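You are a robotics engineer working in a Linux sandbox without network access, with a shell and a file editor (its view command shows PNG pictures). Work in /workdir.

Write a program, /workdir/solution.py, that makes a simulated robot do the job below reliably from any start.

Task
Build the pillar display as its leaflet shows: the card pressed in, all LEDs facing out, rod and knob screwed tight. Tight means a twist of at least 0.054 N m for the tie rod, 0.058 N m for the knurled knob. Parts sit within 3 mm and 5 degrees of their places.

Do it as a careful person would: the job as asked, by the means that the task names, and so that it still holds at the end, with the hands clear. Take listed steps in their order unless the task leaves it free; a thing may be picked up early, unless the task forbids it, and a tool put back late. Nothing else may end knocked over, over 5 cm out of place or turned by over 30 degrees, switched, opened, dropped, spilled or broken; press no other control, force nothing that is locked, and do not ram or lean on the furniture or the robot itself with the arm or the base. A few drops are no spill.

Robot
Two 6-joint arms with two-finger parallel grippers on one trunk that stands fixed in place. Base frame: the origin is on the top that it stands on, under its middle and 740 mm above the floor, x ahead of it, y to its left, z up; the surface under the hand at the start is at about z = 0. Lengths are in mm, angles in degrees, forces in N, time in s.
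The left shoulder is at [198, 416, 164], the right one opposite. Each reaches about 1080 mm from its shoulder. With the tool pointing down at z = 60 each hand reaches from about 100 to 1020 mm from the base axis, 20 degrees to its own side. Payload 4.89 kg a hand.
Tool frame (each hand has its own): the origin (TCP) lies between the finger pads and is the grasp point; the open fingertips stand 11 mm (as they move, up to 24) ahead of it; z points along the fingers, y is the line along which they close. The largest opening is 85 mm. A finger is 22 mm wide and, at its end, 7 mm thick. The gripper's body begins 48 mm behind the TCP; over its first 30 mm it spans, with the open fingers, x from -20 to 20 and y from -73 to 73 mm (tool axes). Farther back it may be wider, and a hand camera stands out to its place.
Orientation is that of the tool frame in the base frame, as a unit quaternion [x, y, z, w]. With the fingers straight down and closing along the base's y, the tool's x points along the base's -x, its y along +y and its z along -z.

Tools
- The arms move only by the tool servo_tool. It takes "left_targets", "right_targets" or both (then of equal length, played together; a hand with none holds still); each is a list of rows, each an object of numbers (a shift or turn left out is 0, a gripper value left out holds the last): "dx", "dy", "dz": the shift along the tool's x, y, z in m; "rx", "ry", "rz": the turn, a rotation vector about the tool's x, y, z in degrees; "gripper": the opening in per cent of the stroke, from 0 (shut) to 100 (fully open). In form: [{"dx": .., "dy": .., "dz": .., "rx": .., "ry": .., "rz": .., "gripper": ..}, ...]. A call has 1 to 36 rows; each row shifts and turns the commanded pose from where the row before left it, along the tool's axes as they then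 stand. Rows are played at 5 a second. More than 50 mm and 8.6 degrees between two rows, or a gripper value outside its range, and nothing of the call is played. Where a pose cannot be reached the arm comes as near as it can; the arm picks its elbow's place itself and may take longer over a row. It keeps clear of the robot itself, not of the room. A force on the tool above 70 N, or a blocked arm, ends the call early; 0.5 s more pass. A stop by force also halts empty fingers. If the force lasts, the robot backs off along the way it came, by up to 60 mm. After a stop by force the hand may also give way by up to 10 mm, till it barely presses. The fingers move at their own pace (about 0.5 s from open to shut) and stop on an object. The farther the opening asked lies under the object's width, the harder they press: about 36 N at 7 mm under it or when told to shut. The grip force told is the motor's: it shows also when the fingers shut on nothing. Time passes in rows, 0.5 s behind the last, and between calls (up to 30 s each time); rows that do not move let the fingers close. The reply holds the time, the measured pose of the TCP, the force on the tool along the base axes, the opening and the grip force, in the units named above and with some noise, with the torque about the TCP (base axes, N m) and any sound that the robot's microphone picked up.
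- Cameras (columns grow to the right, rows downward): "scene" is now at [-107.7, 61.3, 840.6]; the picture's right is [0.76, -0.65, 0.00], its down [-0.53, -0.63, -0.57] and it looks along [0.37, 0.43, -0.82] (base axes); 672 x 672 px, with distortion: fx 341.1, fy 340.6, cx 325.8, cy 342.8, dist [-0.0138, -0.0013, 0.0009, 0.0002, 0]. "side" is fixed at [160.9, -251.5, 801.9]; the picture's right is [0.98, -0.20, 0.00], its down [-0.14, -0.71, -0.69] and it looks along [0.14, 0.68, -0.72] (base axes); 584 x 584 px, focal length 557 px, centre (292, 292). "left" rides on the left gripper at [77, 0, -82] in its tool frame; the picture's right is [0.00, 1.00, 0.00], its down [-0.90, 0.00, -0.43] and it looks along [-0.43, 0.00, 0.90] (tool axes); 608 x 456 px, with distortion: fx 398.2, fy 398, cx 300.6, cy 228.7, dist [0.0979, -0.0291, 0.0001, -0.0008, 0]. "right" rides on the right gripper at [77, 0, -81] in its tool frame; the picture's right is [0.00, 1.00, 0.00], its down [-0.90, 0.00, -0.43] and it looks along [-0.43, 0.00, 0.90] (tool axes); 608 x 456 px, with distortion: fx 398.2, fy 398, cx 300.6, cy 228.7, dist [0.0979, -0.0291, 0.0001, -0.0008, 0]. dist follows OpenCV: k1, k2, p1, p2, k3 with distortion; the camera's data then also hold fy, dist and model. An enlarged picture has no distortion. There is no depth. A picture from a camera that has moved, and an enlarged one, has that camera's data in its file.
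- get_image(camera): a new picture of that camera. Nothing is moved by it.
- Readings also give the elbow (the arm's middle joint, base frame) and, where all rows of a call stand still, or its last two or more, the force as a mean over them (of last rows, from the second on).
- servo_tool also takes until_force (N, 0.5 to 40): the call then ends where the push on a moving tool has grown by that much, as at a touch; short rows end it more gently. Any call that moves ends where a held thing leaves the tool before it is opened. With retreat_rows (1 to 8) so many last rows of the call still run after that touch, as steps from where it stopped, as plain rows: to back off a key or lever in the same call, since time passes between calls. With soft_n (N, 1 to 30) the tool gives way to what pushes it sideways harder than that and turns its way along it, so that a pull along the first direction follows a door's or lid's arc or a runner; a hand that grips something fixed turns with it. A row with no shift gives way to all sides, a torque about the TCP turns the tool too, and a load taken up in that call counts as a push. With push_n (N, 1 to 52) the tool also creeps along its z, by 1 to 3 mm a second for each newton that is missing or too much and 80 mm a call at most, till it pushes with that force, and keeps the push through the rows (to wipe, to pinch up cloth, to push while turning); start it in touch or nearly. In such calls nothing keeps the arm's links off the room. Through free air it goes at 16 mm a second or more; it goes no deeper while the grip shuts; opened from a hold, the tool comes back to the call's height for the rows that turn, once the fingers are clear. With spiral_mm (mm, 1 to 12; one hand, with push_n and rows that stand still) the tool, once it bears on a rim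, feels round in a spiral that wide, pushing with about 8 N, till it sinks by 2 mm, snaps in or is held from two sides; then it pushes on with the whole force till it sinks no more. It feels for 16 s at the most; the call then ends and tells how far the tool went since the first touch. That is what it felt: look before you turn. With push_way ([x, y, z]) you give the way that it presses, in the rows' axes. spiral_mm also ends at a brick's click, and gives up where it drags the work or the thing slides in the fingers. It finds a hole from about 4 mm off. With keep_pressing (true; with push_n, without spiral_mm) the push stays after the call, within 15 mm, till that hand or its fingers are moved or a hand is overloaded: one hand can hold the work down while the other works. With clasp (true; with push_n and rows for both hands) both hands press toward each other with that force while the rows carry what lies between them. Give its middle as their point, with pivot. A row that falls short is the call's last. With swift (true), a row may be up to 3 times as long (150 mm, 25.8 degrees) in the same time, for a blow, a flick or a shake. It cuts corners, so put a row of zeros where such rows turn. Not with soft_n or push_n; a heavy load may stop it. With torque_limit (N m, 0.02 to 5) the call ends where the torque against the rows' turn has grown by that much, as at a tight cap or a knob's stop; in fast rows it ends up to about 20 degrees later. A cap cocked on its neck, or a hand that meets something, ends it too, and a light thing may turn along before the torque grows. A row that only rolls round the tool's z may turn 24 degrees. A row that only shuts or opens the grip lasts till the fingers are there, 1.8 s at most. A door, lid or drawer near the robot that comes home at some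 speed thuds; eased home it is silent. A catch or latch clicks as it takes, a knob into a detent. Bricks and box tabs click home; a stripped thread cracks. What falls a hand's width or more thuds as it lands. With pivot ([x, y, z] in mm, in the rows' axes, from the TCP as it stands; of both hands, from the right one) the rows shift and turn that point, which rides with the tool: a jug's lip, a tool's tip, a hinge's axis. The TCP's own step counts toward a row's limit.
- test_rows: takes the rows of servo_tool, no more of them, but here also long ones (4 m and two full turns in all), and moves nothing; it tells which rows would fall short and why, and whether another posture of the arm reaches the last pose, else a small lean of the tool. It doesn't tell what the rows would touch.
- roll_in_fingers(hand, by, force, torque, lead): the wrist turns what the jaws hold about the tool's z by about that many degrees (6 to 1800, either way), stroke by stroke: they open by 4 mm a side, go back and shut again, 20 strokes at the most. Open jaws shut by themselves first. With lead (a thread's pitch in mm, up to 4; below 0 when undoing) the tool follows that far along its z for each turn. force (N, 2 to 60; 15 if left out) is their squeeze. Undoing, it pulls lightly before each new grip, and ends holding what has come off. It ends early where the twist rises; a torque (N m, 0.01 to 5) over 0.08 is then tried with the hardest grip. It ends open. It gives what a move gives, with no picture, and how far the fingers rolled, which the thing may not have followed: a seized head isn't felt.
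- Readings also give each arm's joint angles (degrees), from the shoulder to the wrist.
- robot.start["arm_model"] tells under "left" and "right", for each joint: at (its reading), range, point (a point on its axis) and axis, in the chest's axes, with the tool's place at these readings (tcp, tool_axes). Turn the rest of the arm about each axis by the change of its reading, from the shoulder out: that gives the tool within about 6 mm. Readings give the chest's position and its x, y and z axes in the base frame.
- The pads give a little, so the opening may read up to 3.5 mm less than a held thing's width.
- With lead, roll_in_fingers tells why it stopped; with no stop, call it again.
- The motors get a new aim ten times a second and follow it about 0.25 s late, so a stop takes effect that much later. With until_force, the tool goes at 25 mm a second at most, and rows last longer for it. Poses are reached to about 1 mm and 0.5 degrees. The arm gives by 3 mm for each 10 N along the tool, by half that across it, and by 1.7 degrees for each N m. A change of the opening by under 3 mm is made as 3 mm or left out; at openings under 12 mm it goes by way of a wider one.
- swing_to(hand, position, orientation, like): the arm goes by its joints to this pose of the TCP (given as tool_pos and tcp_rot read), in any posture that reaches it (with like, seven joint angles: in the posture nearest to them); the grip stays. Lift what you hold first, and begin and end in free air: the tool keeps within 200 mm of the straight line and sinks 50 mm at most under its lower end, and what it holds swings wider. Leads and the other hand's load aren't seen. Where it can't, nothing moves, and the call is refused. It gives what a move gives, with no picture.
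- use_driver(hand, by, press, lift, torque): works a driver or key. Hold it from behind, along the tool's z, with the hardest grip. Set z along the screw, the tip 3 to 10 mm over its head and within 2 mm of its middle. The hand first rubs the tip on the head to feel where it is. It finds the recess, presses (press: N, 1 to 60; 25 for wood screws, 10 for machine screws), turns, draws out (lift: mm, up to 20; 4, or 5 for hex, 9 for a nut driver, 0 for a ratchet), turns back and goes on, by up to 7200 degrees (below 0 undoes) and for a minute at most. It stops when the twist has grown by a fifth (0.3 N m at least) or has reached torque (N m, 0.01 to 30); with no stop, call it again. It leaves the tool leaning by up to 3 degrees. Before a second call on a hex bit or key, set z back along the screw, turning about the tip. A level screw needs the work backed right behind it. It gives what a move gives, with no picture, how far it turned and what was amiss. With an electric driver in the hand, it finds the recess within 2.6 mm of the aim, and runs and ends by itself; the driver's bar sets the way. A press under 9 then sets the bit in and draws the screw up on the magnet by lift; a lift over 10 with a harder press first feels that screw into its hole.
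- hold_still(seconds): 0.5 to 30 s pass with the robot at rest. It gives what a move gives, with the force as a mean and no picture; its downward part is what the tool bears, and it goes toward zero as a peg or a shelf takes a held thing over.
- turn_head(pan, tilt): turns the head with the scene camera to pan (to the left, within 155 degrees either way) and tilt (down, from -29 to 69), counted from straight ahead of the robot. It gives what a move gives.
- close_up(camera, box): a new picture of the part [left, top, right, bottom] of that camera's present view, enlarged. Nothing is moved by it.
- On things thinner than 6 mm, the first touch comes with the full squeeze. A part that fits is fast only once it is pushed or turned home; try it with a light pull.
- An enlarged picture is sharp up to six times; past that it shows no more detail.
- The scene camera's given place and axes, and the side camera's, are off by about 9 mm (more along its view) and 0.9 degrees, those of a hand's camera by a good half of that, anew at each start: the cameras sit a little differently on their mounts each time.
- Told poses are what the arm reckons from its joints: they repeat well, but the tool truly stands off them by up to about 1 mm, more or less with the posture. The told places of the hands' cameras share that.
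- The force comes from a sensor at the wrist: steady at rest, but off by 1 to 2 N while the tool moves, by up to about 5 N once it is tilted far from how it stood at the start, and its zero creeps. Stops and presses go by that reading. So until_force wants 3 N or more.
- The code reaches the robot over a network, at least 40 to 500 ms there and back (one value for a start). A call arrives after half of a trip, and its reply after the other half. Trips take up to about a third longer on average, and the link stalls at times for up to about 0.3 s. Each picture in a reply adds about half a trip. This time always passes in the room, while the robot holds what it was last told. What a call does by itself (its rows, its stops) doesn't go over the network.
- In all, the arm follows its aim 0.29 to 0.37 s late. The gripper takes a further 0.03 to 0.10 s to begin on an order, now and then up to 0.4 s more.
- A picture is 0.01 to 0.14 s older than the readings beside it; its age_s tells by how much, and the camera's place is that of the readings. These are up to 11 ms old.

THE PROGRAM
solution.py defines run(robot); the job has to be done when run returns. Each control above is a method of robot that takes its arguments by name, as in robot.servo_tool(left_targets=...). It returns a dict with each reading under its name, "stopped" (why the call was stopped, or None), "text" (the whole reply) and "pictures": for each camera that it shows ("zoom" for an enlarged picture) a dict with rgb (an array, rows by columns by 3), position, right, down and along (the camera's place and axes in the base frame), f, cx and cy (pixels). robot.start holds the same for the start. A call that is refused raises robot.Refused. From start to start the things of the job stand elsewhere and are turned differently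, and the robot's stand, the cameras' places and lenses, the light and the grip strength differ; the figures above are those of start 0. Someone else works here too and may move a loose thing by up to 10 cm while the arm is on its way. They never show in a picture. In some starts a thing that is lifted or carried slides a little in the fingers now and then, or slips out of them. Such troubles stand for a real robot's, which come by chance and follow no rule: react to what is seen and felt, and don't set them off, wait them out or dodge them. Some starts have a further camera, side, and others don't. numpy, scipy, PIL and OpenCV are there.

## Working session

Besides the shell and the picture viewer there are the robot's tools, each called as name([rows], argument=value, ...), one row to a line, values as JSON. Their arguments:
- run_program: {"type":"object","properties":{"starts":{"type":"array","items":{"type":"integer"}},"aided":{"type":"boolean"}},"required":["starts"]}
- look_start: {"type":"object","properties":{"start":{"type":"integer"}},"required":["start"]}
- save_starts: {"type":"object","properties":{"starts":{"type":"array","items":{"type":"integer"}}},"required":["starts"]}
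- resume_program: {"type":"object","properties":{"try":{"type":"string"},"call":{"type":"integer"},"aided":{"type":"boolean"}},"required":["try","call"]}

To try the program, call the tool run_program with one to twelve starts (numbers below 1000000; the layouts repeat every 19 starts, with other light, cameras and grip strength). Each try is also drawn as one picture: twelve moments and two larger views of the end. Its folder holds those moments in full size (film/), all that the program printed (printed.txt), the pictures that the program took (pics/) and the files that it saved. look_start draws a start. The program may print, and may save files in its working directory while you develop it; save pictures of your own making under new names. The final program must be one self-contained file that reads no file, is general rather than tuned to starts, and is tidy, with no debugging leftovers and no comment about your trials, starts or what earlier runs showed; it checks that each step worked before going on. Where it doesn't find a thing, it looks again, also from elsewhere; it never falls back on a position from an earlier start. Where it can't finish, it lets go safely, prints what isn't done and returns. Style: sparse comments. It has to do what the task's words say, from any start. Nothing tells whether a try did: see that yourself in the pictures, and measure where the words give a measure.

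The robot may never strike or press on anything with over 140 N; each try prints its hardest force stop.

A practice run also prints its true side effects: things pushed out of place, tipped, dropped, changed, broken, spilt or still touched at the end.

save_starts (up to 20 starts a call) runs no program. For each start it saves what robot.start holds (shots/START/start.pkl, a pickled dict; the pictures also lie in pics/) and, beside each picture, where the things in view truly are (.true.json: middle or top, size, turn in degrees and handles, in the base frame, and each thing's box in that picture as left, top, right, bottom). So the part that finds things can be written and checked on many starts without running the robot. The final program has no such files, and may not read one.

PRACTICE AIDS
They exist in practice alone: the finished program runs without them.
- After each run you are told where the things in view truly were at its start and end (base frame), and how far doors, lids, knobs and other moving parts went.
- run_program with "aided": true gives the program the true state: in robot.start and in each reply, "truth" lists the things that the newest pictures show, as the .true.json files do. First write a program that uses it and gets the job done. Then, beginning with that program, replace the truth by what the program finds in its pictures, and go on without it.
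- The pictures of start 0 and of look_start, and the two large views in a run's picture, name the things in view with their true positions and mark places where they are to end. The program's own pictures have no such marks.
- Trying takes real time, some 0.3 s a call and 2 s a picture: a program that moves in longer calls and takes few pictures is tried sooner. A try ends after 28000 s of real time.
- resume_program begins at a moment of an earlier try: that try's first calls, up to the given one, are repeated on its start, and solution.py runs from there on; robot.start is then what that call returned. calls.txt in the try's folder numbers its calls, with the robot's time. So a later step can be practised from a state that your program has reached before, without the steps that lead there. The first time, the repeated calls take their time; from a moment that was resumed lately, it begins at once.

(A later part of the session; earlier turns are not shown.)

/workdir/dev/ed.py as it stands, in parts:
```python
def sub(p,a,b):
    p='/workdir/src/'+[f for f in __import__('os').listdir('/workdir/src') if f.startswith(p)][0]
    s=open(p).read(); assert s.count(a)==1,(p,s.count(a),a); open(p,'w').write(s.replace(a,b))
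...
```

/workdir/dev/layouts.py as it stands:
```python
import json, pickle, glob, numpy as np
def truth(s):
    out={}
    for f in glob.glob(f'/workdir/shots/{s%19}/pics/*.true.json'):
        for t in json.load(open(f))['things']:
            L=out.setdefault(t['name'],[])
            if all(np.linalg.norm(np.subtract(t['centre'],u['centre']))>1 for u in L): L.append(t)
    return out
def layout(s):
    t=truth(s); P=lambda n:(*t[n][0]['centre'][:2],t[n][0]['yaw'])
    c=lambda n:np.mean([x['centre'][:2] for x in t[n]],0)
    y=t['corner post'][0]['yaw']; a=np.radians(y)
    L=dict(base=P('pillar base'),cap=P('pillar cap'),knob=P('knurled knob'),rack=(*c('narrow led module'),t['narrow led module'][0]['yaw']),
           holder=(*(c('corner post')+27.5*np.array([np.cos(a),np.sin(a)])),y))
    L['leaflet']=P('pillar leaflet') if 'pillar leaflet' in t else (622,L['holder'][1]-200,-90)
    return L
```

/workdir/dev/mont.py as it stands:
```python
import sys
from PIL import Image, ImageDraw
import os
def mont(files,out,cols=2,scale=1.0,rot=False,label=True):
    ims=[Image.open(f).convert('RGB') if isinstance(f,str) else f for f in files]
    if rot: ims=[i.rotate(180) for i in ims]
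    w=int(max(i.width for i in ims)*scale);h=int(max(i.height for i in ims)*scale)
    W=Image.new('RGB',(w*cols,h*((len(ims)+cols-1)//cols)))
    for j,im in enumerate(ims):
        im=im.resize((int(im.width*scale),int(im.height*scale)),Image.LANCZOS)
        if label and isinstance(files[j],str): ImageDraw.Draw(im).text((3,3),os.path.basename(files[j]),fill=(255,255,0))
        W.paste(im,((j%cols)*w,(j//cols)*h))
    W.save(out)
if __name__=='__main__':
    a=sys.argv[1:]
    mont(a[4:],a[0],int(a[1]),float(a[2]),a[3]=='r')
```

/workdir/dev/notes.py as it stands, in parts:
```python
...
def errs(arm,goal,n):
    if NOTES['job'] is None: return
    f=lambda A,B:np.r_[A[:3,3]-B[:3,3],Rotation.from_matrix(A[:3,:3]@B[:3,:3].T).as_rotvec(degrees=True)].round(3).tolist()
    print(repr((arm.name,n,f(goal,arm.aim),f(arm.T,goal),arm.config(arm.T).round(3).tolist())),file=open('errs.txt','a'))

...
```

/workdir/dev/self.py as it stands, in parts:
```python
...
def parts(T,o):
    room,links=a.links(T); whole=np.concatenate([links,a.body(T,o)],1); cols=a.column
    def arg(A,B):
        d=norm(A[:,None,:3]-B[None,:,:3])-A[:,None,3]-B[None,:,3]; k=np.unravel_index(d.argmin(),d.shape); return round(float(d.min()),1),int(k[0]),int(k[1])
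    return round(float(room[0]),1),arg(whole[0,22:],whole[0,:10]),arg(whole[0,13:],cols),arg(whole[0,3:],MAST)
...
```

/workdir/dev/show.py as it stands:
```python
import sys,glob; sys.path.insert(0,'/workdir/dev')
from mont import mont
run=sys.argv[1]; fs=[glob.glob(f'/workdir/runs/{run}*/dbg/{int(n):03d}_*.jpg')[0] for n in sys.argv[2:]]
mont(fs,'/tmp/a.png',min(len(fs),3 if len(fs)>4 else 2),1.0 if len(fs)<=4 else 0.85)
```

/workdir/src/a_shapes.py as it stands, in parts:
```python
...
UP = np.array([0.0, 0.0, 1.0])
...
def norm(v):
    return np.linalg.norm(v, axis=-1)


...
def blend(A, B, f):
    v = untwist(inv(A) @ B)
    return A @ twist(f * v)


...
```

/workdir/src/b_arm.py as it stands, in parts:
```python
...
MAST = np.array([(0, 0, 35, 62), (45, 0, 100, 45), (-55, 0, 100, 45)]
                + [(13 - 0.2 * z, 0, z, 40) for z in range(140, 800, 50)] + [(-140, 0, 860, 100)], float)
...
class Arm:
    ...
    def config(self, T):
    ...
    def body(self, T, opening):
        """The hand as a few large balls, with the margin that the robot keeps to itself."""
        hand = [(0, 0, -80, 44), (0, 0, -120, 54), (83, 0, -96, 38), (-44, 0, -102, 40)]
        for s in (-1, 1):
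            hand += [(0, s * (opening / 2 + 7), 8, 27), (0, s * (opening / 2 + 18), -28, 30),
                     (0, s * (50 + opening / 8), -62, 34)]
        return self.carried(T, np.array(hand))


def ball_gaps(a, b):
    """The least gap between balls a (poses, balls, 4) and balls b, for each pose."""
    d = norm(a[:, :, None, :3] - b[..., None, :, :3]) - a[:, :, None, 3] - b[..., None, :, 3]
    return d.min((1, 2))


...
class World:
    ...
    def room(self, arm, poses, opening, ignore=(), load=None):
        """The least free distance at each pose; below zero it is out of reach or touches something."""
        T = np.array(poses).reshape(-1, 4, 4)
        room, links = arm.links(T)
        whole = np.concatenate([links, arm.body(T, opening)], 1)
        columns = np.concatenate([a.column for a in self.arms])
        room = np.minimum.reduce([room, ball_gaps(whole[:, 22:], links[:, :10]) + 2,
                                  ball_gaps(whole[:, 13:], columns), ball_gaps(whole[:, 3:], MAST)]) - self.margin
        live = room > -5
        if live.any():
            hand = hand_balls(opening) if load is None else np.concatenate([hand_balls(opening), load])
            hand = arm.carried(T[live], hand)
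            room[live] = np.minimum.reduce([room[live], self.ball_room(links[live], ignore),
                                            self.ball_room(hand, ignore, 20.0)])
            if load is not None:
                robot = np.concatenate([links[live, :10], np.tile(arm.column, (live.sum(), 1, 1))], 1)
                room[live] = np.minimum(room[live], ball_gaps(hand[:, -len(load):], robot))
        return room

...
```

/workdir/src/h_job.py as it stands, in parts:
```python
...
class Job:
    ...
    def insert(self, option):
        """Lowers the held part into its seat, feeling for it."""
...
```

```bash
cd /workdir && cat > /tmp/t.py <<'E'
import sys; sys.path.insert(0,'/workdir/dev')
from self import *
B=[(o,blend(P[k],P[k-1],min(s,14)/10),s) for o,P,k,s in D if k is not None]
O=np.array([b[0] for b in B],float); T=np.array([b[1] for b in B]); S=np.array([b[2] for b in B])
print(np.bincount(S.astype(int)))
room,links=a.links(T)
mast=np.array([ball_gaps(np.concatenate([links[i:i+1,3:],a.body(T[i:i+1],O[i])],1),MAST)[0] for i in range(len(T))])
ok=(mast>25)&(T[:,2,3]<270)
O,T,links=O[ok],T[ok],links[ok]; print(ok.sum())
for i in range(len(T)):
    p=parts(T[i:i+1],O[i])
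    if min(p[1][0],p[2][0])>16 or min(p[1][0],p[2][0])<-12: print(O[i],S[ok][i],T[i,2,3].round(),np.degrees(a.config(T[i])[3:]).round(),p)
G=collections.defaultdict(list)
for i in range(len(T)):
    p=parts(T[i:i+1],O[i])
    key=('h',p[1][1]-4 if p[1][1]<11 else p[1][1]-7,min(p[1][2],3)) if p[1][0]<p[2][0] else ('c',p[2][1]-13,p[2][2])
    G[key].append((min(p[1][0],p[2][0]),O[i]))
for k in sorted(G):
    g=np.array(G[k]); print(k,[(o,int((g[:,1]==o).sum()),np.percentile(g[g[:,1]==o,0],[10,50,90]).round().tolist()) for o in (8,30,85) if (g[:,1]==o).any()])
E
python3 /tmp/t.py
```

```text
[ 0  0  0  0 64 75 83 35 47 62 78 78 34 29]
470
8.0 8.0 218.0 [25. -5. 10.] (139.3, (16.1, 11, 2), (75.8, 22, 3), (64.6, 9, 10))
8.0 12.0 49.0 [ 14.   8. -27.] (6.7, (-20.3, 6, 0), (8.3, 15, 2), (190.2, 0, 4))
8.0 4.0 191.0 [25. -1.  3.] (146.3, (17.2, 11, 1), (71.2, 22, 3), (152.5, 9, 10))
8.0 5.0 176.0 [16.  1. -5.] (121.0, (16.8, 11, 1), (61.5, 22, 3), (185.0, 1, 5))
8.0 7.0 89.0 [ -0.  -0. -36.] (12.9, (-12.2, 6, 0), (19.7, 15, 2), (171.9, 29, 1))
8.0 9.0 95.0 [ -0.  -0. -43.] (15.7, (-15.7, 6, 0), (12.9, 15, 2), (176.6, 29, 1))
8.0 6.0 213.0 [  30.  -20. -150.] (55.1, (-14.6, 8, 2), (78.8, 19, 3), (53.5, 9, 9))
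8.0 6.0 157.0 [  0. -25. -90.] (49.8, (-12.5, 10, 2), (57.1, 15, 3), (31.1, 9, 7))
8.0 12.0 194.0 [  41.  -20. -159.] (26.2, (-15.5, 8, 2), (77.6, 19, 3), (70.2, 9, 10))
30.0 6.0 201.0 [  15.   -5. -163.] (15.3, (16.8, 8, 1), (65.7, 19, 3), (148.7, 9, 10))
30.0 10.0 18.0 [-45.   1.   1.] (-3.3, (22.6, 2, 5), (37.7, 6, 1), (194.9, 0, 1))
30.0 10.0 163.0 [25.  4. -8.] (125.5, (16.8, 8, 2), (54.5, 20, 2), (166.9, 9, 11))
30.0 4.0 200.0 [25. -3.  7.] (145.2, (16.5, 11, 1), (72.4, 22, 3), (186.1, 1, 5))
85.0 5.0 222.0 [ 18. -17.  42.] (118.7, (-12.4, 11, 2), (82.4, 21, 3), (111.3, 9, 10))
85.0 6.0 180.0 [ -7. -14. 116.] (23.5, (-12.6, 12, 2), (63.2, 16, 3), (151.7, 3, 5))
85.0 11.0 138.0 [  26.  -38. -128.] (45.5, (-14.1, 10, 2), (61.4, 5, 3), (39.6, 8, 9))
85.0 8.0 84.0 [ -0.  -0. -44.] (5.0, (-17.3, 6, 0), (10.2, 15, 2), (166.8, 29, 1))
('c', -7, 3) [(8, 1, [12.0, 12.0, 12.0]), (30, 1, [13.0, 13.0, 13.0])]
('c', 4, 0) [(85, 1, [14.0, 14.0, 14.0])]
('h', -4, 3) [(8, 39, [0.0, 6.0, 11.0]), (30, 50, [0.0, 7.0, 12.0]), (85, 50, [1.0, 7.0, 11.0])]
('h', -2, 3) [(30, 1, [23.0, 23.0, 23.0])]
('h', 2, 0) [(8, 6, [-18.0, -10.0, -3.0]), (30, 2, [-11.0, -9.0, -7.0]), (85, 2, [-17.0, -14.0, -10.0])]
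('h', 2, 1) [(8, 4, [-6.0, -1.0, 4.0]), (30, 8, [-5.0, -2.0, 2.0]), (85, 6, [-3.0, -0.0, 4.0])]
('h', 2, 2) [(8, 18, [-7.0, -3.0, 5.0]), (30, 17, [-8.0, -2.0, 2.0]), (85, 11, [-8.0, -3.0, 7.0])]
('h', 3, 1) [(8, 4, [5.0, 6.0, 7.0]), (85, 1, [2.0, 2.0, 2.0])]
('h', 3, 2) [(8, 4, [-1.0, 2.0, 5.0]), (30, 5, [-2.0, 6.0, 7.0]), (85, 2, [9.0, 9.0, 10.0])]
('h', 4, 0) [(85, 2, [-10.0, -10.0, -9.0])]
('h', 4, 1) [(8, 7, [10.0, 14.0, 17.0]), (30, 19, [10.0, 12.0, 15.0]), (85, 16, [-1.0, 2.0, 9.0])]
('h', 4, 2) [(8, 22, [-12.0, 5.0, 15.0]), (30, 22, [-1.0, 10.0, 15.0]), (85, 19, [-7.0, 2.0, 8.0])]
('h', 4, 3) [(8, 1, [11.0, 11.0, 11.0]), (85, 1, [-5.0, -5.0, -5.0])]
('h', 5, 0) [(85, 5, [-6.0, -2.0, 2.0])]
('h', 5, 1) [(8, 1, [13.0, 13.0, 13.0]), (30, 2, [9.0, 10.0, 10.0]), (85, 7, [5.0, 7.0, 9.0])]
('h', 5, 2) [(8, 1, [11.0, 11.0, 11.0]), (30, 6, [-2.0, 4.0, 12.0]), (85, 9, [-11.0, 1.0, 10.0])]
('h', 6, 0) [(8, 1, [2.0, 2.0, 2.0]), (30, 4, [0.0, 4.0, 8.0]), (85, 3, [-10.0, -9.0, -4.0])]
('h', 6, 1) [(8, 12, [1.0, 8.0, 10.0]), (30, 7, [5.0, 7.0, 9.0]), (85, 5, [5.0, 12.0, 13.0])]
('h', 6, 2) [(8, 29, [-10.0, -0.0, 6.0]), (30, 20, [-6.0, 5.0, 9.0]), (85, 16, [-6.0, 5.0, 9.0])]
```

```bash
cd /workdir && cat > /tmp/t.py <<'E'
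import sys; sys.path.insert(0,'/workdir/dev')
from self import *
B=[(o,blend(P[k],P[k-1],min(s,14)/10),s) for o,P,k,s in D if k is not None]
O=np.array([b[0] for b in B],float); T=np.array([b[1] for b in B]); S=np.array([b[2] for b in B])
room,links=a.links(T)
mast=np.array([ball_gaps(np.concatenate([links[i:i+1,3:],a.body(T[i:i+1],O[i])],1),MAST)[0] for i in range(len(T))])
ok=(mast>25)&(room>0)
O,T,links=O[ok],T[ok],links[ok]; print(ok.sum())
sh=a.foot+164*UP; inward=(links[:,1,:3]-links[:,0,:3])/45
def gaps(v):
    hand=[(0,0,-80,44),(0,0,-120,54),(83,0,-96,v[2]),(-44,0,-102,v[3])]
    H=np.tile(np.array(hand,float),(len(T),1,1)); F=[]
    for s in (-1,1):
        for y0,k,z,r in v[4:16].reshape(3,4):
            F.append(np.c_[0*O,s*(y0+k*O),z+0*O,r+0*O])
    H=np.concatenate([H,np.stack(F,1)],1)
    H=np.concatenate([np.einsum('nij,nkj->nki',T[:,:3,:3],H[...,:3])+T[:,None,:3,3],H[...,3:]],-1)
    W=links[:,13:].copy(); W[:,:,3]+=v[0]
    U=links[:,:10].copy(); U[:,3:,3]+=v[1]
    for j in range(3): U[:,j,:3]=sh+v[16+j]*inward; U[:,j,3]=v[19+j]
    C=a.column.astype(float); C[:,3]+=v[22]
    g=np.stack([ball_gaps(np.concatenate([W[:,9:],H],1),U),ball_gaps(np.concatenate([W,H],1),C)])
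    return g.min(0)
v0=np.array([0,0,38,40, 7,.5,8,27, 18,.5,-28,30, 50,.125,-62,34, 70,115,160,64,64,64,0],float)
for name,sig in (('all',[10]*4+[10,.3,10,10]*3+[20,20,20,10,10,10,10]),('housing',[10,10,.01,.01]+[.01,.0001,.01,.01]*3+[20,20,20,10,10,10,10]),('housing+r',[10,10,5,5]+[.01,.0001,.01,5]*3+[20,20,20,10,10,10,10])):
    sig=np.array(sig)
    r=least_squares(lambda v:np.r_[gaps(v),(v-v0)/sig*3],v0,loss='soft_l1',f_scale=3,x_scale=sig)
    print(name,r.x); g=gaps(r.x); print(np.percentile(g,[1,10,50,90,99,100]))
E
python3 /tmp/t.py
```

```text
306
all [  0.    -3.03  29.06  38.59   5.61   0.4    4.4   30.81  27.15   0.37 -42.6   34.01  41.6    0.14 -72.44  38.97  68.99 133.73 146.16  56.16  73.49  62.32   8.14]
[-9.03 -3.7   0.1   3.63  5.8   7.02]
housing [  0.    -5.64  38.    40.     7.     0.5    8.    27.    18.     0.5  -28.    30.    50.     0.13 -62.    34.    71.77 132.62 137.81  53.49  71.35  67.3    0.  ]
[-11.5   -7.9    0.08   5.44   9.08   9.94]
housing+r [  0.    -7.95  31.18  40.82   7.     0.5    8.    29.43  18.     0.5  -28.    32.28  50.     0.13 -62.    34.24  42.96 126.63 133.05  55.85  67.89  71.38   7.18]
[-11.13  -5.02   0.1    4.16   6.6    7.4 ]
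```

```bash
cd /workdir && grep -n " 22[01]\.\| 19[78]\." runs/032_start41/calls.txt | cut -c1-700; head -3 runs/032_start41/calls.txt | cut -c1-300; python3 - <<'E'
import glob,numpy as np
for f in glob.glob('/workdir/runs/03[02]*/errs.txt'):
    for l in open(f):
        e=eval(l)
        d=np.linalg.norm(e[3][:3]); r=np.linalg.norm(e[3][3:])
        if d>2.5 or r>1.2: print(f[14:26],e[0],e[1],np.round(e[2],1),np.round(e[3],1))
E
```

```text
71:71 197.9 s servo_tool
83:83 221.2 s servo_tool
1 1.6 s turn_head
2 1.8 s close_up
3 4.3 s turn_head
032_start38/ left 3 [0. 0. 3. 0. 0. 0.] [-0.2 -0.2 -2.7  0.1  0.   0.1]
032_start38/ left 11 [32.5  6.   0.   0.   0.   0. ] [-3.  -0.7 -2.1 -0.1  0.6 -0.4]
032_start38/ left 5 [ 0.   0.  31.6  0.   0.   0. ] [ 2.4  0.3  2.4 -0.2 -0.4  0.3]
032_start41/ left 8 [ -0.1  -0.  -17.6   0.   -0.1   0. ] [ 0.2 -0.1 12.9 -0.1  0.2  0. ]
032_start41/ left 8 [  0.1   0.2 -17.7   0.    0.1  -0.1] [-0.4 -0.6 18.2 -0.1 -0.2  0.2]
032_start41/ left 9 [ -0.   -0.2 -27.1   0.1   0.   -0. ] [-0.7 -0.   2.4 -0.2 -0.2  0.1]
032_start40/ right 3 [0. 0. 2. 0. 0. 0.] [-0.2 -0.7 -2.4 -0.  -0.1 -0.1]
032_start40/ right 3 [0. 0. 2. 0. 0. 0.] [ 0.3 -0.3 -2.5 -0.1  0.  -0.2]
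030_start15/ left 3 [0. 0. 2. 0. 0. 0.] [ 0.9 -0.5 -2.4 -0.1  0.1  0.2]
030_start0/e left 7 [29.5  5.4  0.   0.   0.   0. ] [-3.3 -0.8 -1.8 -0.1  0.7 -0.7]
030_start0/e left 5 [ 0.   0.  31.6  0.   0.   0. ] [ 3.1  0.2  1.3  0.1 -0.6  0.4]
030_start12/ left 3 [0. 0. 2. 0. 0. 0.] [-0.9 -1.4 -2.3  0.2 -0.1  0.2]
```

```bash
cd /workdir && cat runs/032_start42/log.txt; python3 dev/show.py 032_start42 1 2 3 4 5 6 7 8 9
```

```text
54 survey 10 [  690.   660. -1330.] base 1.12 holder 0.52 rack 1.17 cap 0.00 knob 0.64
64 locate holder [ 200 -100] 0.39 #1
68 locate holder [ 480 -100] 0.39 #2
78 locate holder [200 150] 1.00 #3
81 locate cap [200 150] 0.00 #4
84 locate cap [480 150] 0.00 #5
96 locate cap [ 480 -100] 0.00 #6
100 locate cap [200 400] 0.00 #7
103 locate cap [480 400] 0.00 #8
108 locate cap [ 200 -350] 0.00 #9
111 locate cap [ 480 -350] 0.00 #10
115 locate cap [200 650] 0.00 #11
120 locate cap [480 650] 0.00 #12
124 locate cap [ 200 -600] 0.00 #13
129 locate cap [ 480 -600] 0.00 #14
```

View /tmp/a.png

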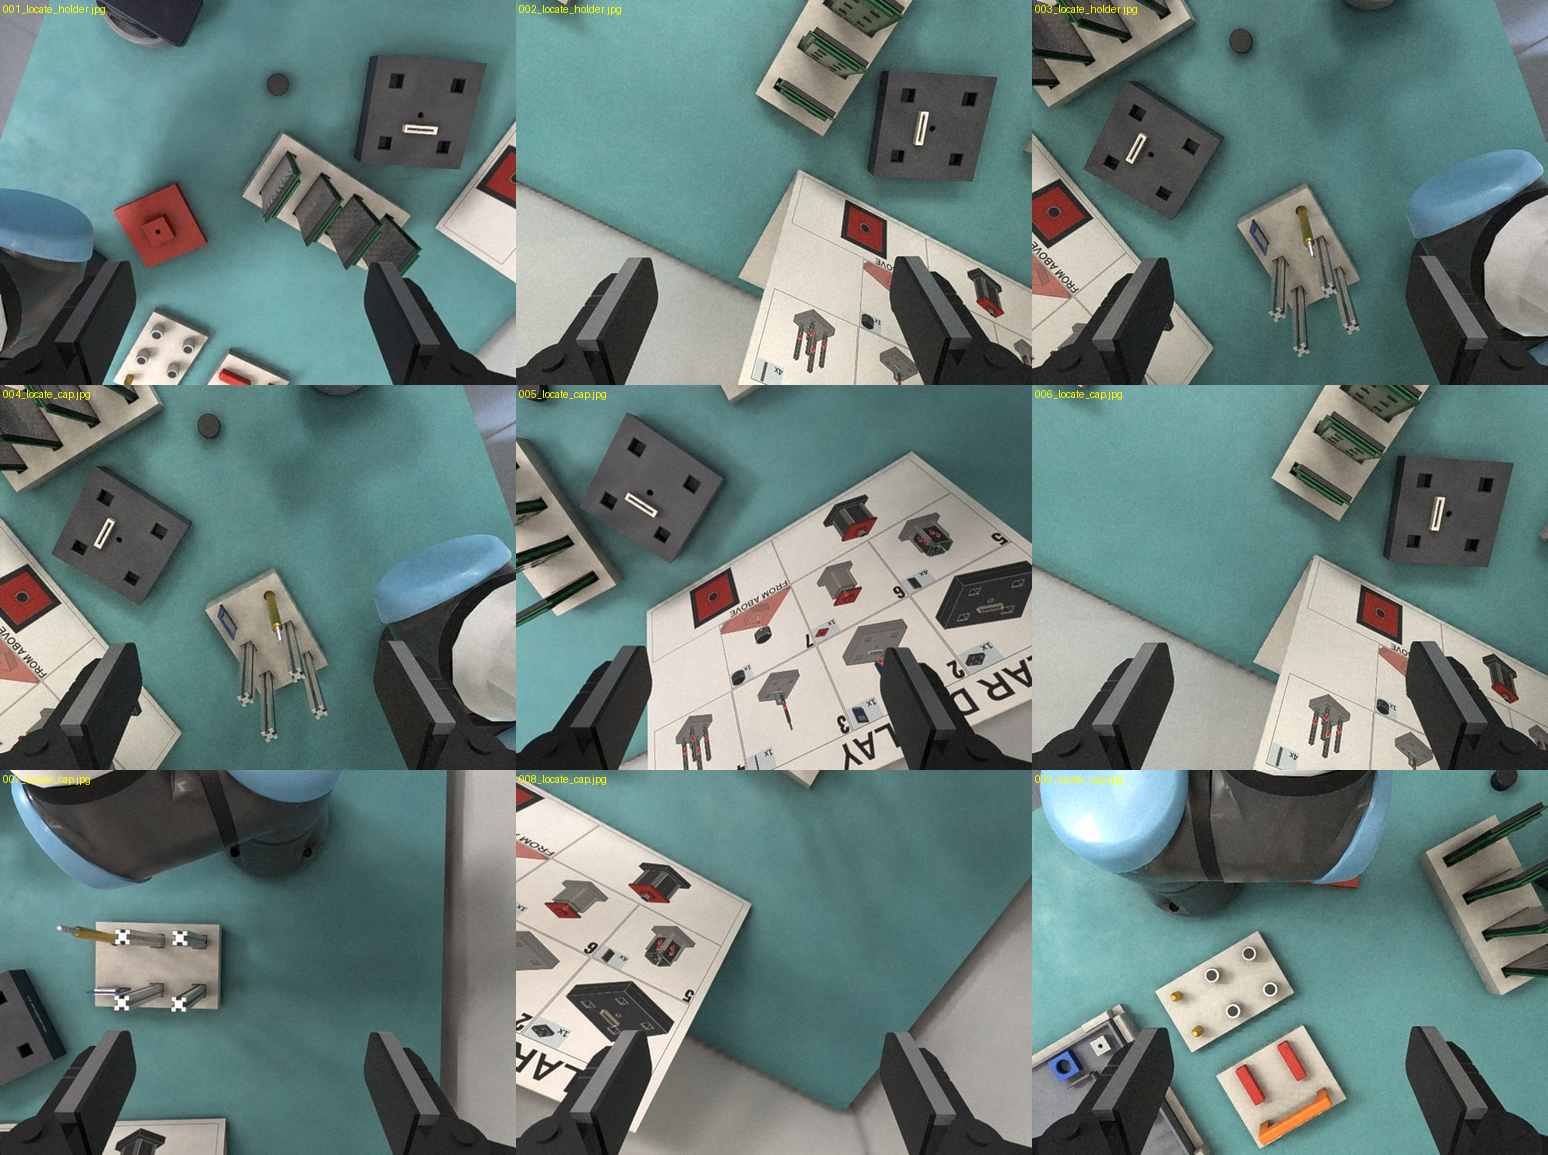

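```bash
cd /workdir && awk '$1>52 && $1<100' runs/032_start42/trace.txt | cut -c1-200; python3 -c "
import sys; sys.path.insert(0,'dev')
from layouts import *
for s in range(19):
    L=layout(s); print(s,{k:tuple(int(x) for x in v) for k,v in L.items()})
"
```

```text
54.2 r 7 {} [ 394.5 -233.   478.7] 85.2 [0.2, -0.3, 0.6]   
63.9 l 18 {} [187.7 -78.5 369.9] 85.2 [0.0, 0.1, 0.5]   
68.2 r 10 {} [ 458.3 -112.4  370.3] 85.2 [0.2, -0.1, 0.6]   
74.6 l 15 {} [479.6 286.1 398.3] 85.2 [0.1, -0.1, -0.2]   
77.9 r 13 {} [186.6 127.9 369.8] 85.2 [0.1, -0.1, 0.3]   
80.8 r 3 {} [186.7 127.9 369.8] 85.2 [0.4, -0.2, 0.3]   
84.1 l 9 {} [457.5 162.3 369.8] 85.2 [0.2, 0.0, 0.3]   
89.3 l 13 {} [399.1  71.6 370. ] 85.2 [0.1, 0.4, -0.2]   ['row 4 (row 4: the arm would meet the other arm; short by 11.0 mm and 1.0 degrees)']
92.7 l 9 {} [478.9 286.1 397.9] 85.2 [0.0, -0.6, 0.0]   
96.0 r 13 {} [ 459.  -112.6  369.6] 85.2 [0.1, -0.1, 0.4]   
99.8 l 11 {} [277.6 399.7 362.3] 85.2 [-0.3, 0.4, 0.7]   
0 {'base': (269, 458, 47), 'cap': (218, 150, -179), 'knob': (321, 165, -33), 'rack': (370, 300, -90), 'holder': (319, 659, -74), 'leaflet': (622, 459, -90)}
1 {'base': (257, -7, -76), 'cap': (208, -375, -81), 'knob': (120, -109, 37), 'rack': (323, -226, -88), 'holder': (224, 215, -70), 'leaflet': (562, 93, -87)}
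2 {'base': (356, -71, 153), 'cap': (489, -412, 26), 'knob': (169, -167, -170), 'rack': (389, -243, -99), 'holder': (346, 165, -102), 'leaflet': (627, -54, -90)}
3 {'base': (235, 230, 69), 'cap': (157, -116, 13), 'knob': (361, -285, 105), 'rack': (380, 3, -84), 'holder': (424, 328, -92), 'leaflet': (611, 151, -89)}
4 {'base': (349, 54, -154), 'cap': (135, -257, 144), 'knob': (178, -4, -139), 'rack': (318, -105, -92), 'holder': (255, 272, -91), 'leaflet': (570, 154, -88)}
5 {'base': (338, -77, 38), 'cap': (207, -405, -78), 'knob': (444, -373, 128), 'rack': (370, -250, -90), 'holder': (371, 159, -102), 'leaflet': (620, -38, -92)}
6 {'base': (347, 459, -54), 'cap': (362, 136, 34), 'knob': (562, 204, 6), 'rack': (324, 283, -92), 'holder': (359, 683, -115), 'leaflet': (618, 461, -88)}
7 {'base': (418, -95, 78), 'cap': (261, -435, 17), 'knob': (181, -73, 85), 'rack': (299, -254, -82), 'holder': (334, 174, -76), 'leaflet': (620, -73, -90)}
8 {'base': (234, 650, 174), 'cap': (376, 207, -122), 'knob': (509, 434, 6), 'rack': (310, 409, -78), 'holder': (381, 761, -86), 'leaflet': (622, 561, -90)}
9 {'base': (384, 127, 53), 'cap': (213, -157, -178), 'knob': (217, 0, -54), 'rack': (403, -75, -92), 'holder': (360, 378, -106), 'leaflet': (624, 140, -90)}
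10 {'base': (300, 470, -92), 'cap': (343, 129, -83), 'knob': (416, 445, 126), 'rack': (318, 278, -94), 'holder': (311, 706, -91), 'leaflet': (622, 506, -90)}
11 {'base': (299, 527, 90), 'cap': (97, 219, -119), 'knob': (405, 491, -46), 'rack': (312, 370, -98), 'holder': (320, 694, -93), 'leaflet': (575, 575, -90)}
12 {'base': (404, 484, 161), 'cap': (558, 236, -104), 'knob': (227, 392, -148), 'rack': (336, 299, -94), 'holder': (358, 688, -85), 'leaflet': (625, 555, -90)}
13 {'base': (210, 121, -27), 'cap': (197, -219, -175), 'knob': (454, 117, 18), 'rack': (384, -69, -87), 'holder': (427, 249, -89), 'leaflet': (622, 137, -91)}
14 {'base': (218, 65, -93), 'cap': (174, -307, 175), 'knob': (364, -294, 134), 'rack': (205, -110, -64), 'holder': (240, 272, -77), 'leaflet': (475, 24, -97)}
15 {'base': (246, 572, -99), 'cap': (408, 227, -96), 'knob': (471, 500, -40), 'rack': (285, 382, -76), 'holder': (413, 658, -72), 'leaflet': (622, 458, -90)}
16 {'base': (252, -52, 79), 'cap': (414, -379, -179), 'knob': (371, -75, -19), 'rack': (285, -225, -104), 'holder': (296, 138, -130), 'leaflet': (536, 0, -89)}
17 {'base': (229, 222, -39), 'cap': (449, -213, -63), 'knob': (234, -83, 17), 'rack': (281, 45, -84), 'holder': (443, 252, -101), 'leaflet': (624, 140, -90)}
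18 {'base': (390, 468, 73), 'cap': (374, 116, 78), 'knob': (222, 97, 0), 'rack': (334, 297, -93), 'holder': (437, 681, -106), 'leaflet': (624, 490, -90)}
```

```bash
cd /workdir && cat dev/ed.py && cat > /tmp/e.py <<'E'
import sys; sys.path.insert(0,'/workdir/dev')
from ed import *
sub('b',"""        hand = [(0, 0, -80, 44), (0, 0, -120, 54), (83, 0, -96, 38), (-44, 0, -102, 40)]
        for s in (-1, 1):
            hand += [(0, s * (opening / 2 + 7), 8, 27), (0, s * (opening / 2 + 18), -28, 30),""",
"""        hand = [(0, 0, -80, 44), (0, 0, -120, 54), (83, 0, -96, 35), (-44, 0, -102, 41)]
        for s in (-1, 1):
            hand += [(0, s * (opening / 2 + 7), 8, 29), (0, s * (opening / 2 + 18), -28, 32),""")
sub('b',"""        room = np.minimum.reduce([room, ball_gaps(whole[:, 22:], links[:, :10]) + 2,
""","""        shoulder = 0.6 * links[:, 1:2] + 0.4 * links[:, 2:3] + (0, 0, 0, 10)
        upper = np.concatenate([links[:, :10] - (0, 0, 0, 6), shoulder], 1)
        room = np.minimum.reduce([room, ball_gaps(whole[:, 22:], upper),
""")
E
python3 /tmp/e.py; cat > /tmp/t.py <<'E'
import sys; sys.path.insert(0,'/workdir/dev')
from self import *
B=[(o,blend(P[k],P[k-1],min(s,14)/10),s) for o,P,k,s in D if k is not None]
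w.ball_room=lambda b,*a,**k:np.full(len(b),99.)
g=np.array([w.room(a,[T],o)[0] for o,T,s in B]); print(np.percentile(g,[1,10,25,50,90,97,99,100]))
for x,(o,T,s) in zip(g,B):
    if x>3: print(x.round(1),o,T[2,3].round(),np.degrees(a.config(T)[3:]).round(),parts(T[None],o))
E
python3 /tmp/t.py; (python3 dev/plan_test.py 0 1 2 3 4 5 6 7 8 9 > /tmp/p1 & python3 dev/plan_test.py 10 11 12 13 14 15 16 17 18 > /tmp/p2; wait; cat /tmp/p1 /tmp/p2)
```

```text
def sub(p,a,b):
    p='/workdir/src/'+[f for f in __import__('os').listdir('/workdir/src') if f.startswith(p)][0]
    s=open(p).read(); assert s.count(a)==1,(p,s.count(a),a); open(p,'w').write(s.replace(a,b))
def cut(p,a,b,new):
    p='/workdir/src/'+[f for f in __import__('os').listdir('/workdir/src') if f.startswith(p)][0]
    s=open(p).read(); assert s.count(a)==1,(p,s.count(a),a); i=s.index(a); j=len(s) if b is None else s.index(b,i+1); open(p,'w').write(s[:i]+new+s[j:])
[-35.05 -13.53  -9.54  -6.45   0.73   3.14   4.78  12.98]
3.4 8 218.0 [25. -5. 10.] (139.3, (14.1, 11, 2), (75.8, 22, 3), (64.6, 9, 10))
4.6 8 223.0 [-10. -34. -72.] (37.3, (30.0, 6, 2), (87.8, 15, 3), (4.6, 9, 7))
13.0 8 258.0 [  41.  -20. -159.] (26.4, (7.6, 8, 3), (89.5, 19, 3), (20.0, 8, 9))
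4.5 8 191.0 [25. -1.  3.] (146.3, (15.2, 11, 1), (71.2, 22, 3), (152.5, 9, 10))
3.0 8 287.0 [ -7. -24. -73.] (8.7, (66.9, 8, 2), (99.1, 15, 3), (3.0, 9, 7))
3.1 8 176.0 [16.  1. -5.] (121.0, (14.8, 11, 1), (61.5, 22, 3), (185.0, 1, 5))
6.8 8 236.0 [-11. -23. -63.] (9.9, (36.9, 6, 1), (65.7, 15, 3), (6.8, 9, 7))
9.0 8 275.0 [-18. -42. 116.] (13.0, (72.9, 7, 2), (103.6, 5, 3), (9.0, 9, 6))
4.7 8 260.0 [45. -3.  3.] (167.3, (8.8, 11, 3), (67.8, 20, 3), (107.9, 9, 11))
4.4 8 293.0 [  10.  -13. -129.] (13.4, (31.3, 8, 2), (112.4, 17, 3), (4.4, 9, 8))
3.6 8 331.0 [-16. -43. -67.] (3.6, (89.9, 6, 2), (141.1, 15, 3), (8.0, 9, 7))
3.6 30 212.0 [25. -0.  1.] (140.2, (11.7, 11, 1), (58.1, 20, 3), (166.4, 9, 10))
3.1 30 201.0 [  15.   -5. -163.] (15.3, (14.8, 8, 1), (65.7, 19, 3), (148.7, 9, 10))
3.7 30 232.0 [  0.   0. 145.] (48.6, (12.3, 11, 2), (72.3, 17, 3), (179.1, 2, 5))
5.2 30 248.0 [-0. -0. -5.] (25.4, (12.8, 8, 2), (52.5, 20, 3), (165.2, 2, 5))
3.3 30 45.0 [  29.  -21. -148.] (8.2, (11.3, 10, 2), (31.7, 5, 3), (97.5, 9, 11))
4.2 30 200.0 [25. -3.  7.] (145.2, (14.5, 11, 1), (70.6, 20, 2), (186.1, 1, 5))
4.4 30 210.0 [-0. -0. -4.] (49.1, (12.0, 8, 2), (55.5, 21, 3), (150.1, 3, 6))
6.5 85 283.0 [-10. -34. 107.] (26.1, (86.5, 11, 2), (142.4, 16, 3), (6.5, 9, 7))
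8.5 85 171.0 [-9. 13. 54.] (55.7, (2.6, 12, 0), (9.9, 21, 3), (178.5, 25, 5))
3.2 85 85.0 [ 38. -26.  30.] (58.3, (7.0, 12, 2), (78.6, 5, 3), (126.3, 9, 11))
0 5s 1s [0. 0.] [30.  5.] cL7/22 rL1/0 pL0/0 pL1/0 pL1/0 pL5/15 mL7/22 mL7/22 mL8/22 mL7/22 cL1/0 kL3/0
1 2s 2s [0. 0.] [0. 0.] cL7/22 rR4/0 pR1/0 pL1/0 pR0/0 pR0/0 mL5/22 mL6/22 mR6/22 mR6/22 cL3/14 kL2/0
2 2s 2s [0. 0.] [0. 0.] cR7/22 rR0/0 pR1/0 pR0/0 pR0/0 pR1/0 mR6/22 mR5/22 mR6/22 mR6/22 cR0/0 kR2/0
3 2s 2s [0. 0.] [0. 0.] cR10/22 rR2/0 pR3/15 pL4/0 pL1/0 pL2/0 mL6/22 mR6/22 mR7/22 mR5/22 cL0/0 kR2/0
4 2s 2s [0. 0.] [0. 0.] cR7/22 rR0/0 pR2/15 pR1/0 pR2/15 pR1/0 mR5/22 mR5/22 mR6/22 mR8/16 cR4/28 kR2/0
5 2s 2s [0. 0.] [0. 0.] cL7/22 rR4/0 pR0/0 pR1/0 pR0/0 pL1/15 mL5/22 mR5/22 mR6/22 mR7/22 cR4/28 kR2/0
6 2s 1s [15. -1.] [0. 0.] cL7/22 rL0/0 pL0/0 pL0/0 pL0/0 pL2/0 mL6/22 mL8/16 mL8/22 mL7/22 cL0/0 kL3/0
7 2s 2s [0. 0.] [0. 0.] cL7/22 rR4/0 pR0/0 pR0/0 pL1/15 pR0/0 mL4/22 mL5/22 mR6/22 mR7/16 cR2/14 kL2/0
8 4s 1s [59. 12.] [0. 0.] cL8/22 rL0/0 pL0/0 pL0/0 pL0/0 pL1/0 mL6/22 mL7/22 mL8/22 mL7/22 cL0/0 kL2/0
9 2s 1s [0. 0.] [0. 0.] cL7/22 rL0/0 pL0/0 pL0/0 pL0/0 pL0/0 mL5/22 mL6/22 mL6/22 mL6/22 cL0/0 kL2/0
10 2s 1s [15. -1.] [0. 0.] cL7/22 rL1/0 pL0/0 pL0/0 pL2/15 pL3/15 mL7/22 mL8/22 mL7/22 mL8/22 cL1/0 kL4/0
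11 2s 1s [45. -6.] [0. 0.] cL12/22 rL1/0 pL1/0 pL1/0 pL1/0 pL5/15 mL7/22 mL7/22 mL7/22 mL8/22 cL2/14 kL4/0
12 2s 1s [15. -1.] [0. 0.] cL7/22 rL0/0 pL0/0 pL0/0 pL0/0 pL0/0 mL5/22 mL6/22 mL6/22 mL6/22 cL0/0 K---
13 2s 2s [0. 0.] [0. 0.] cL7/22 rR5/0 pL0/0 pL0/0 pL3/15 pL2/15 mL6/22 mR6/22 mR6/22 mR5/22 cL1/14 kR2/0
14 2s 1s [0. 0.] [0. 0.] cL7/22 rL0/0 pL2/15 pL1/15 pL1/15 pL1/0 mL5/22 mL6/22 mL7/16 mL8/22 cL1/14 kL4/0
15 7s 1s [73. 18.] [23. 19.] cL12/16 rL0/0 pL0/0 pL2/0 pL5/15 pL4/0 mL7/22 mL7/22 mL7/22 mL8/22 cL0/0 kL3/0
16 2s 2s [0. 0.] [0. 0.] cR8/22 rR0/0 pR0/0 pR0/0 pR0/0 pR0/0 mR8/22 mR8/22 mR6/22 mR6/22 cR0/0 kR2/0
17 3s 2s [0. 0.] [0. 0.] cL7/22 rL1/0 pL0/0 pL0/0 pL4/15 pL1/0 mL7/22 mL8/22 mL7/22 mR9/22 cR0/0 kR2/0
18 2s 1s [0. 0.] [0. 0.] cL8/22 rL0/0 pL1/0 pL1/15 pL0/0 pL0/0 mL6/22 mL6/22 mL7/22 mL6/22 cL0/0 kL2/0
```

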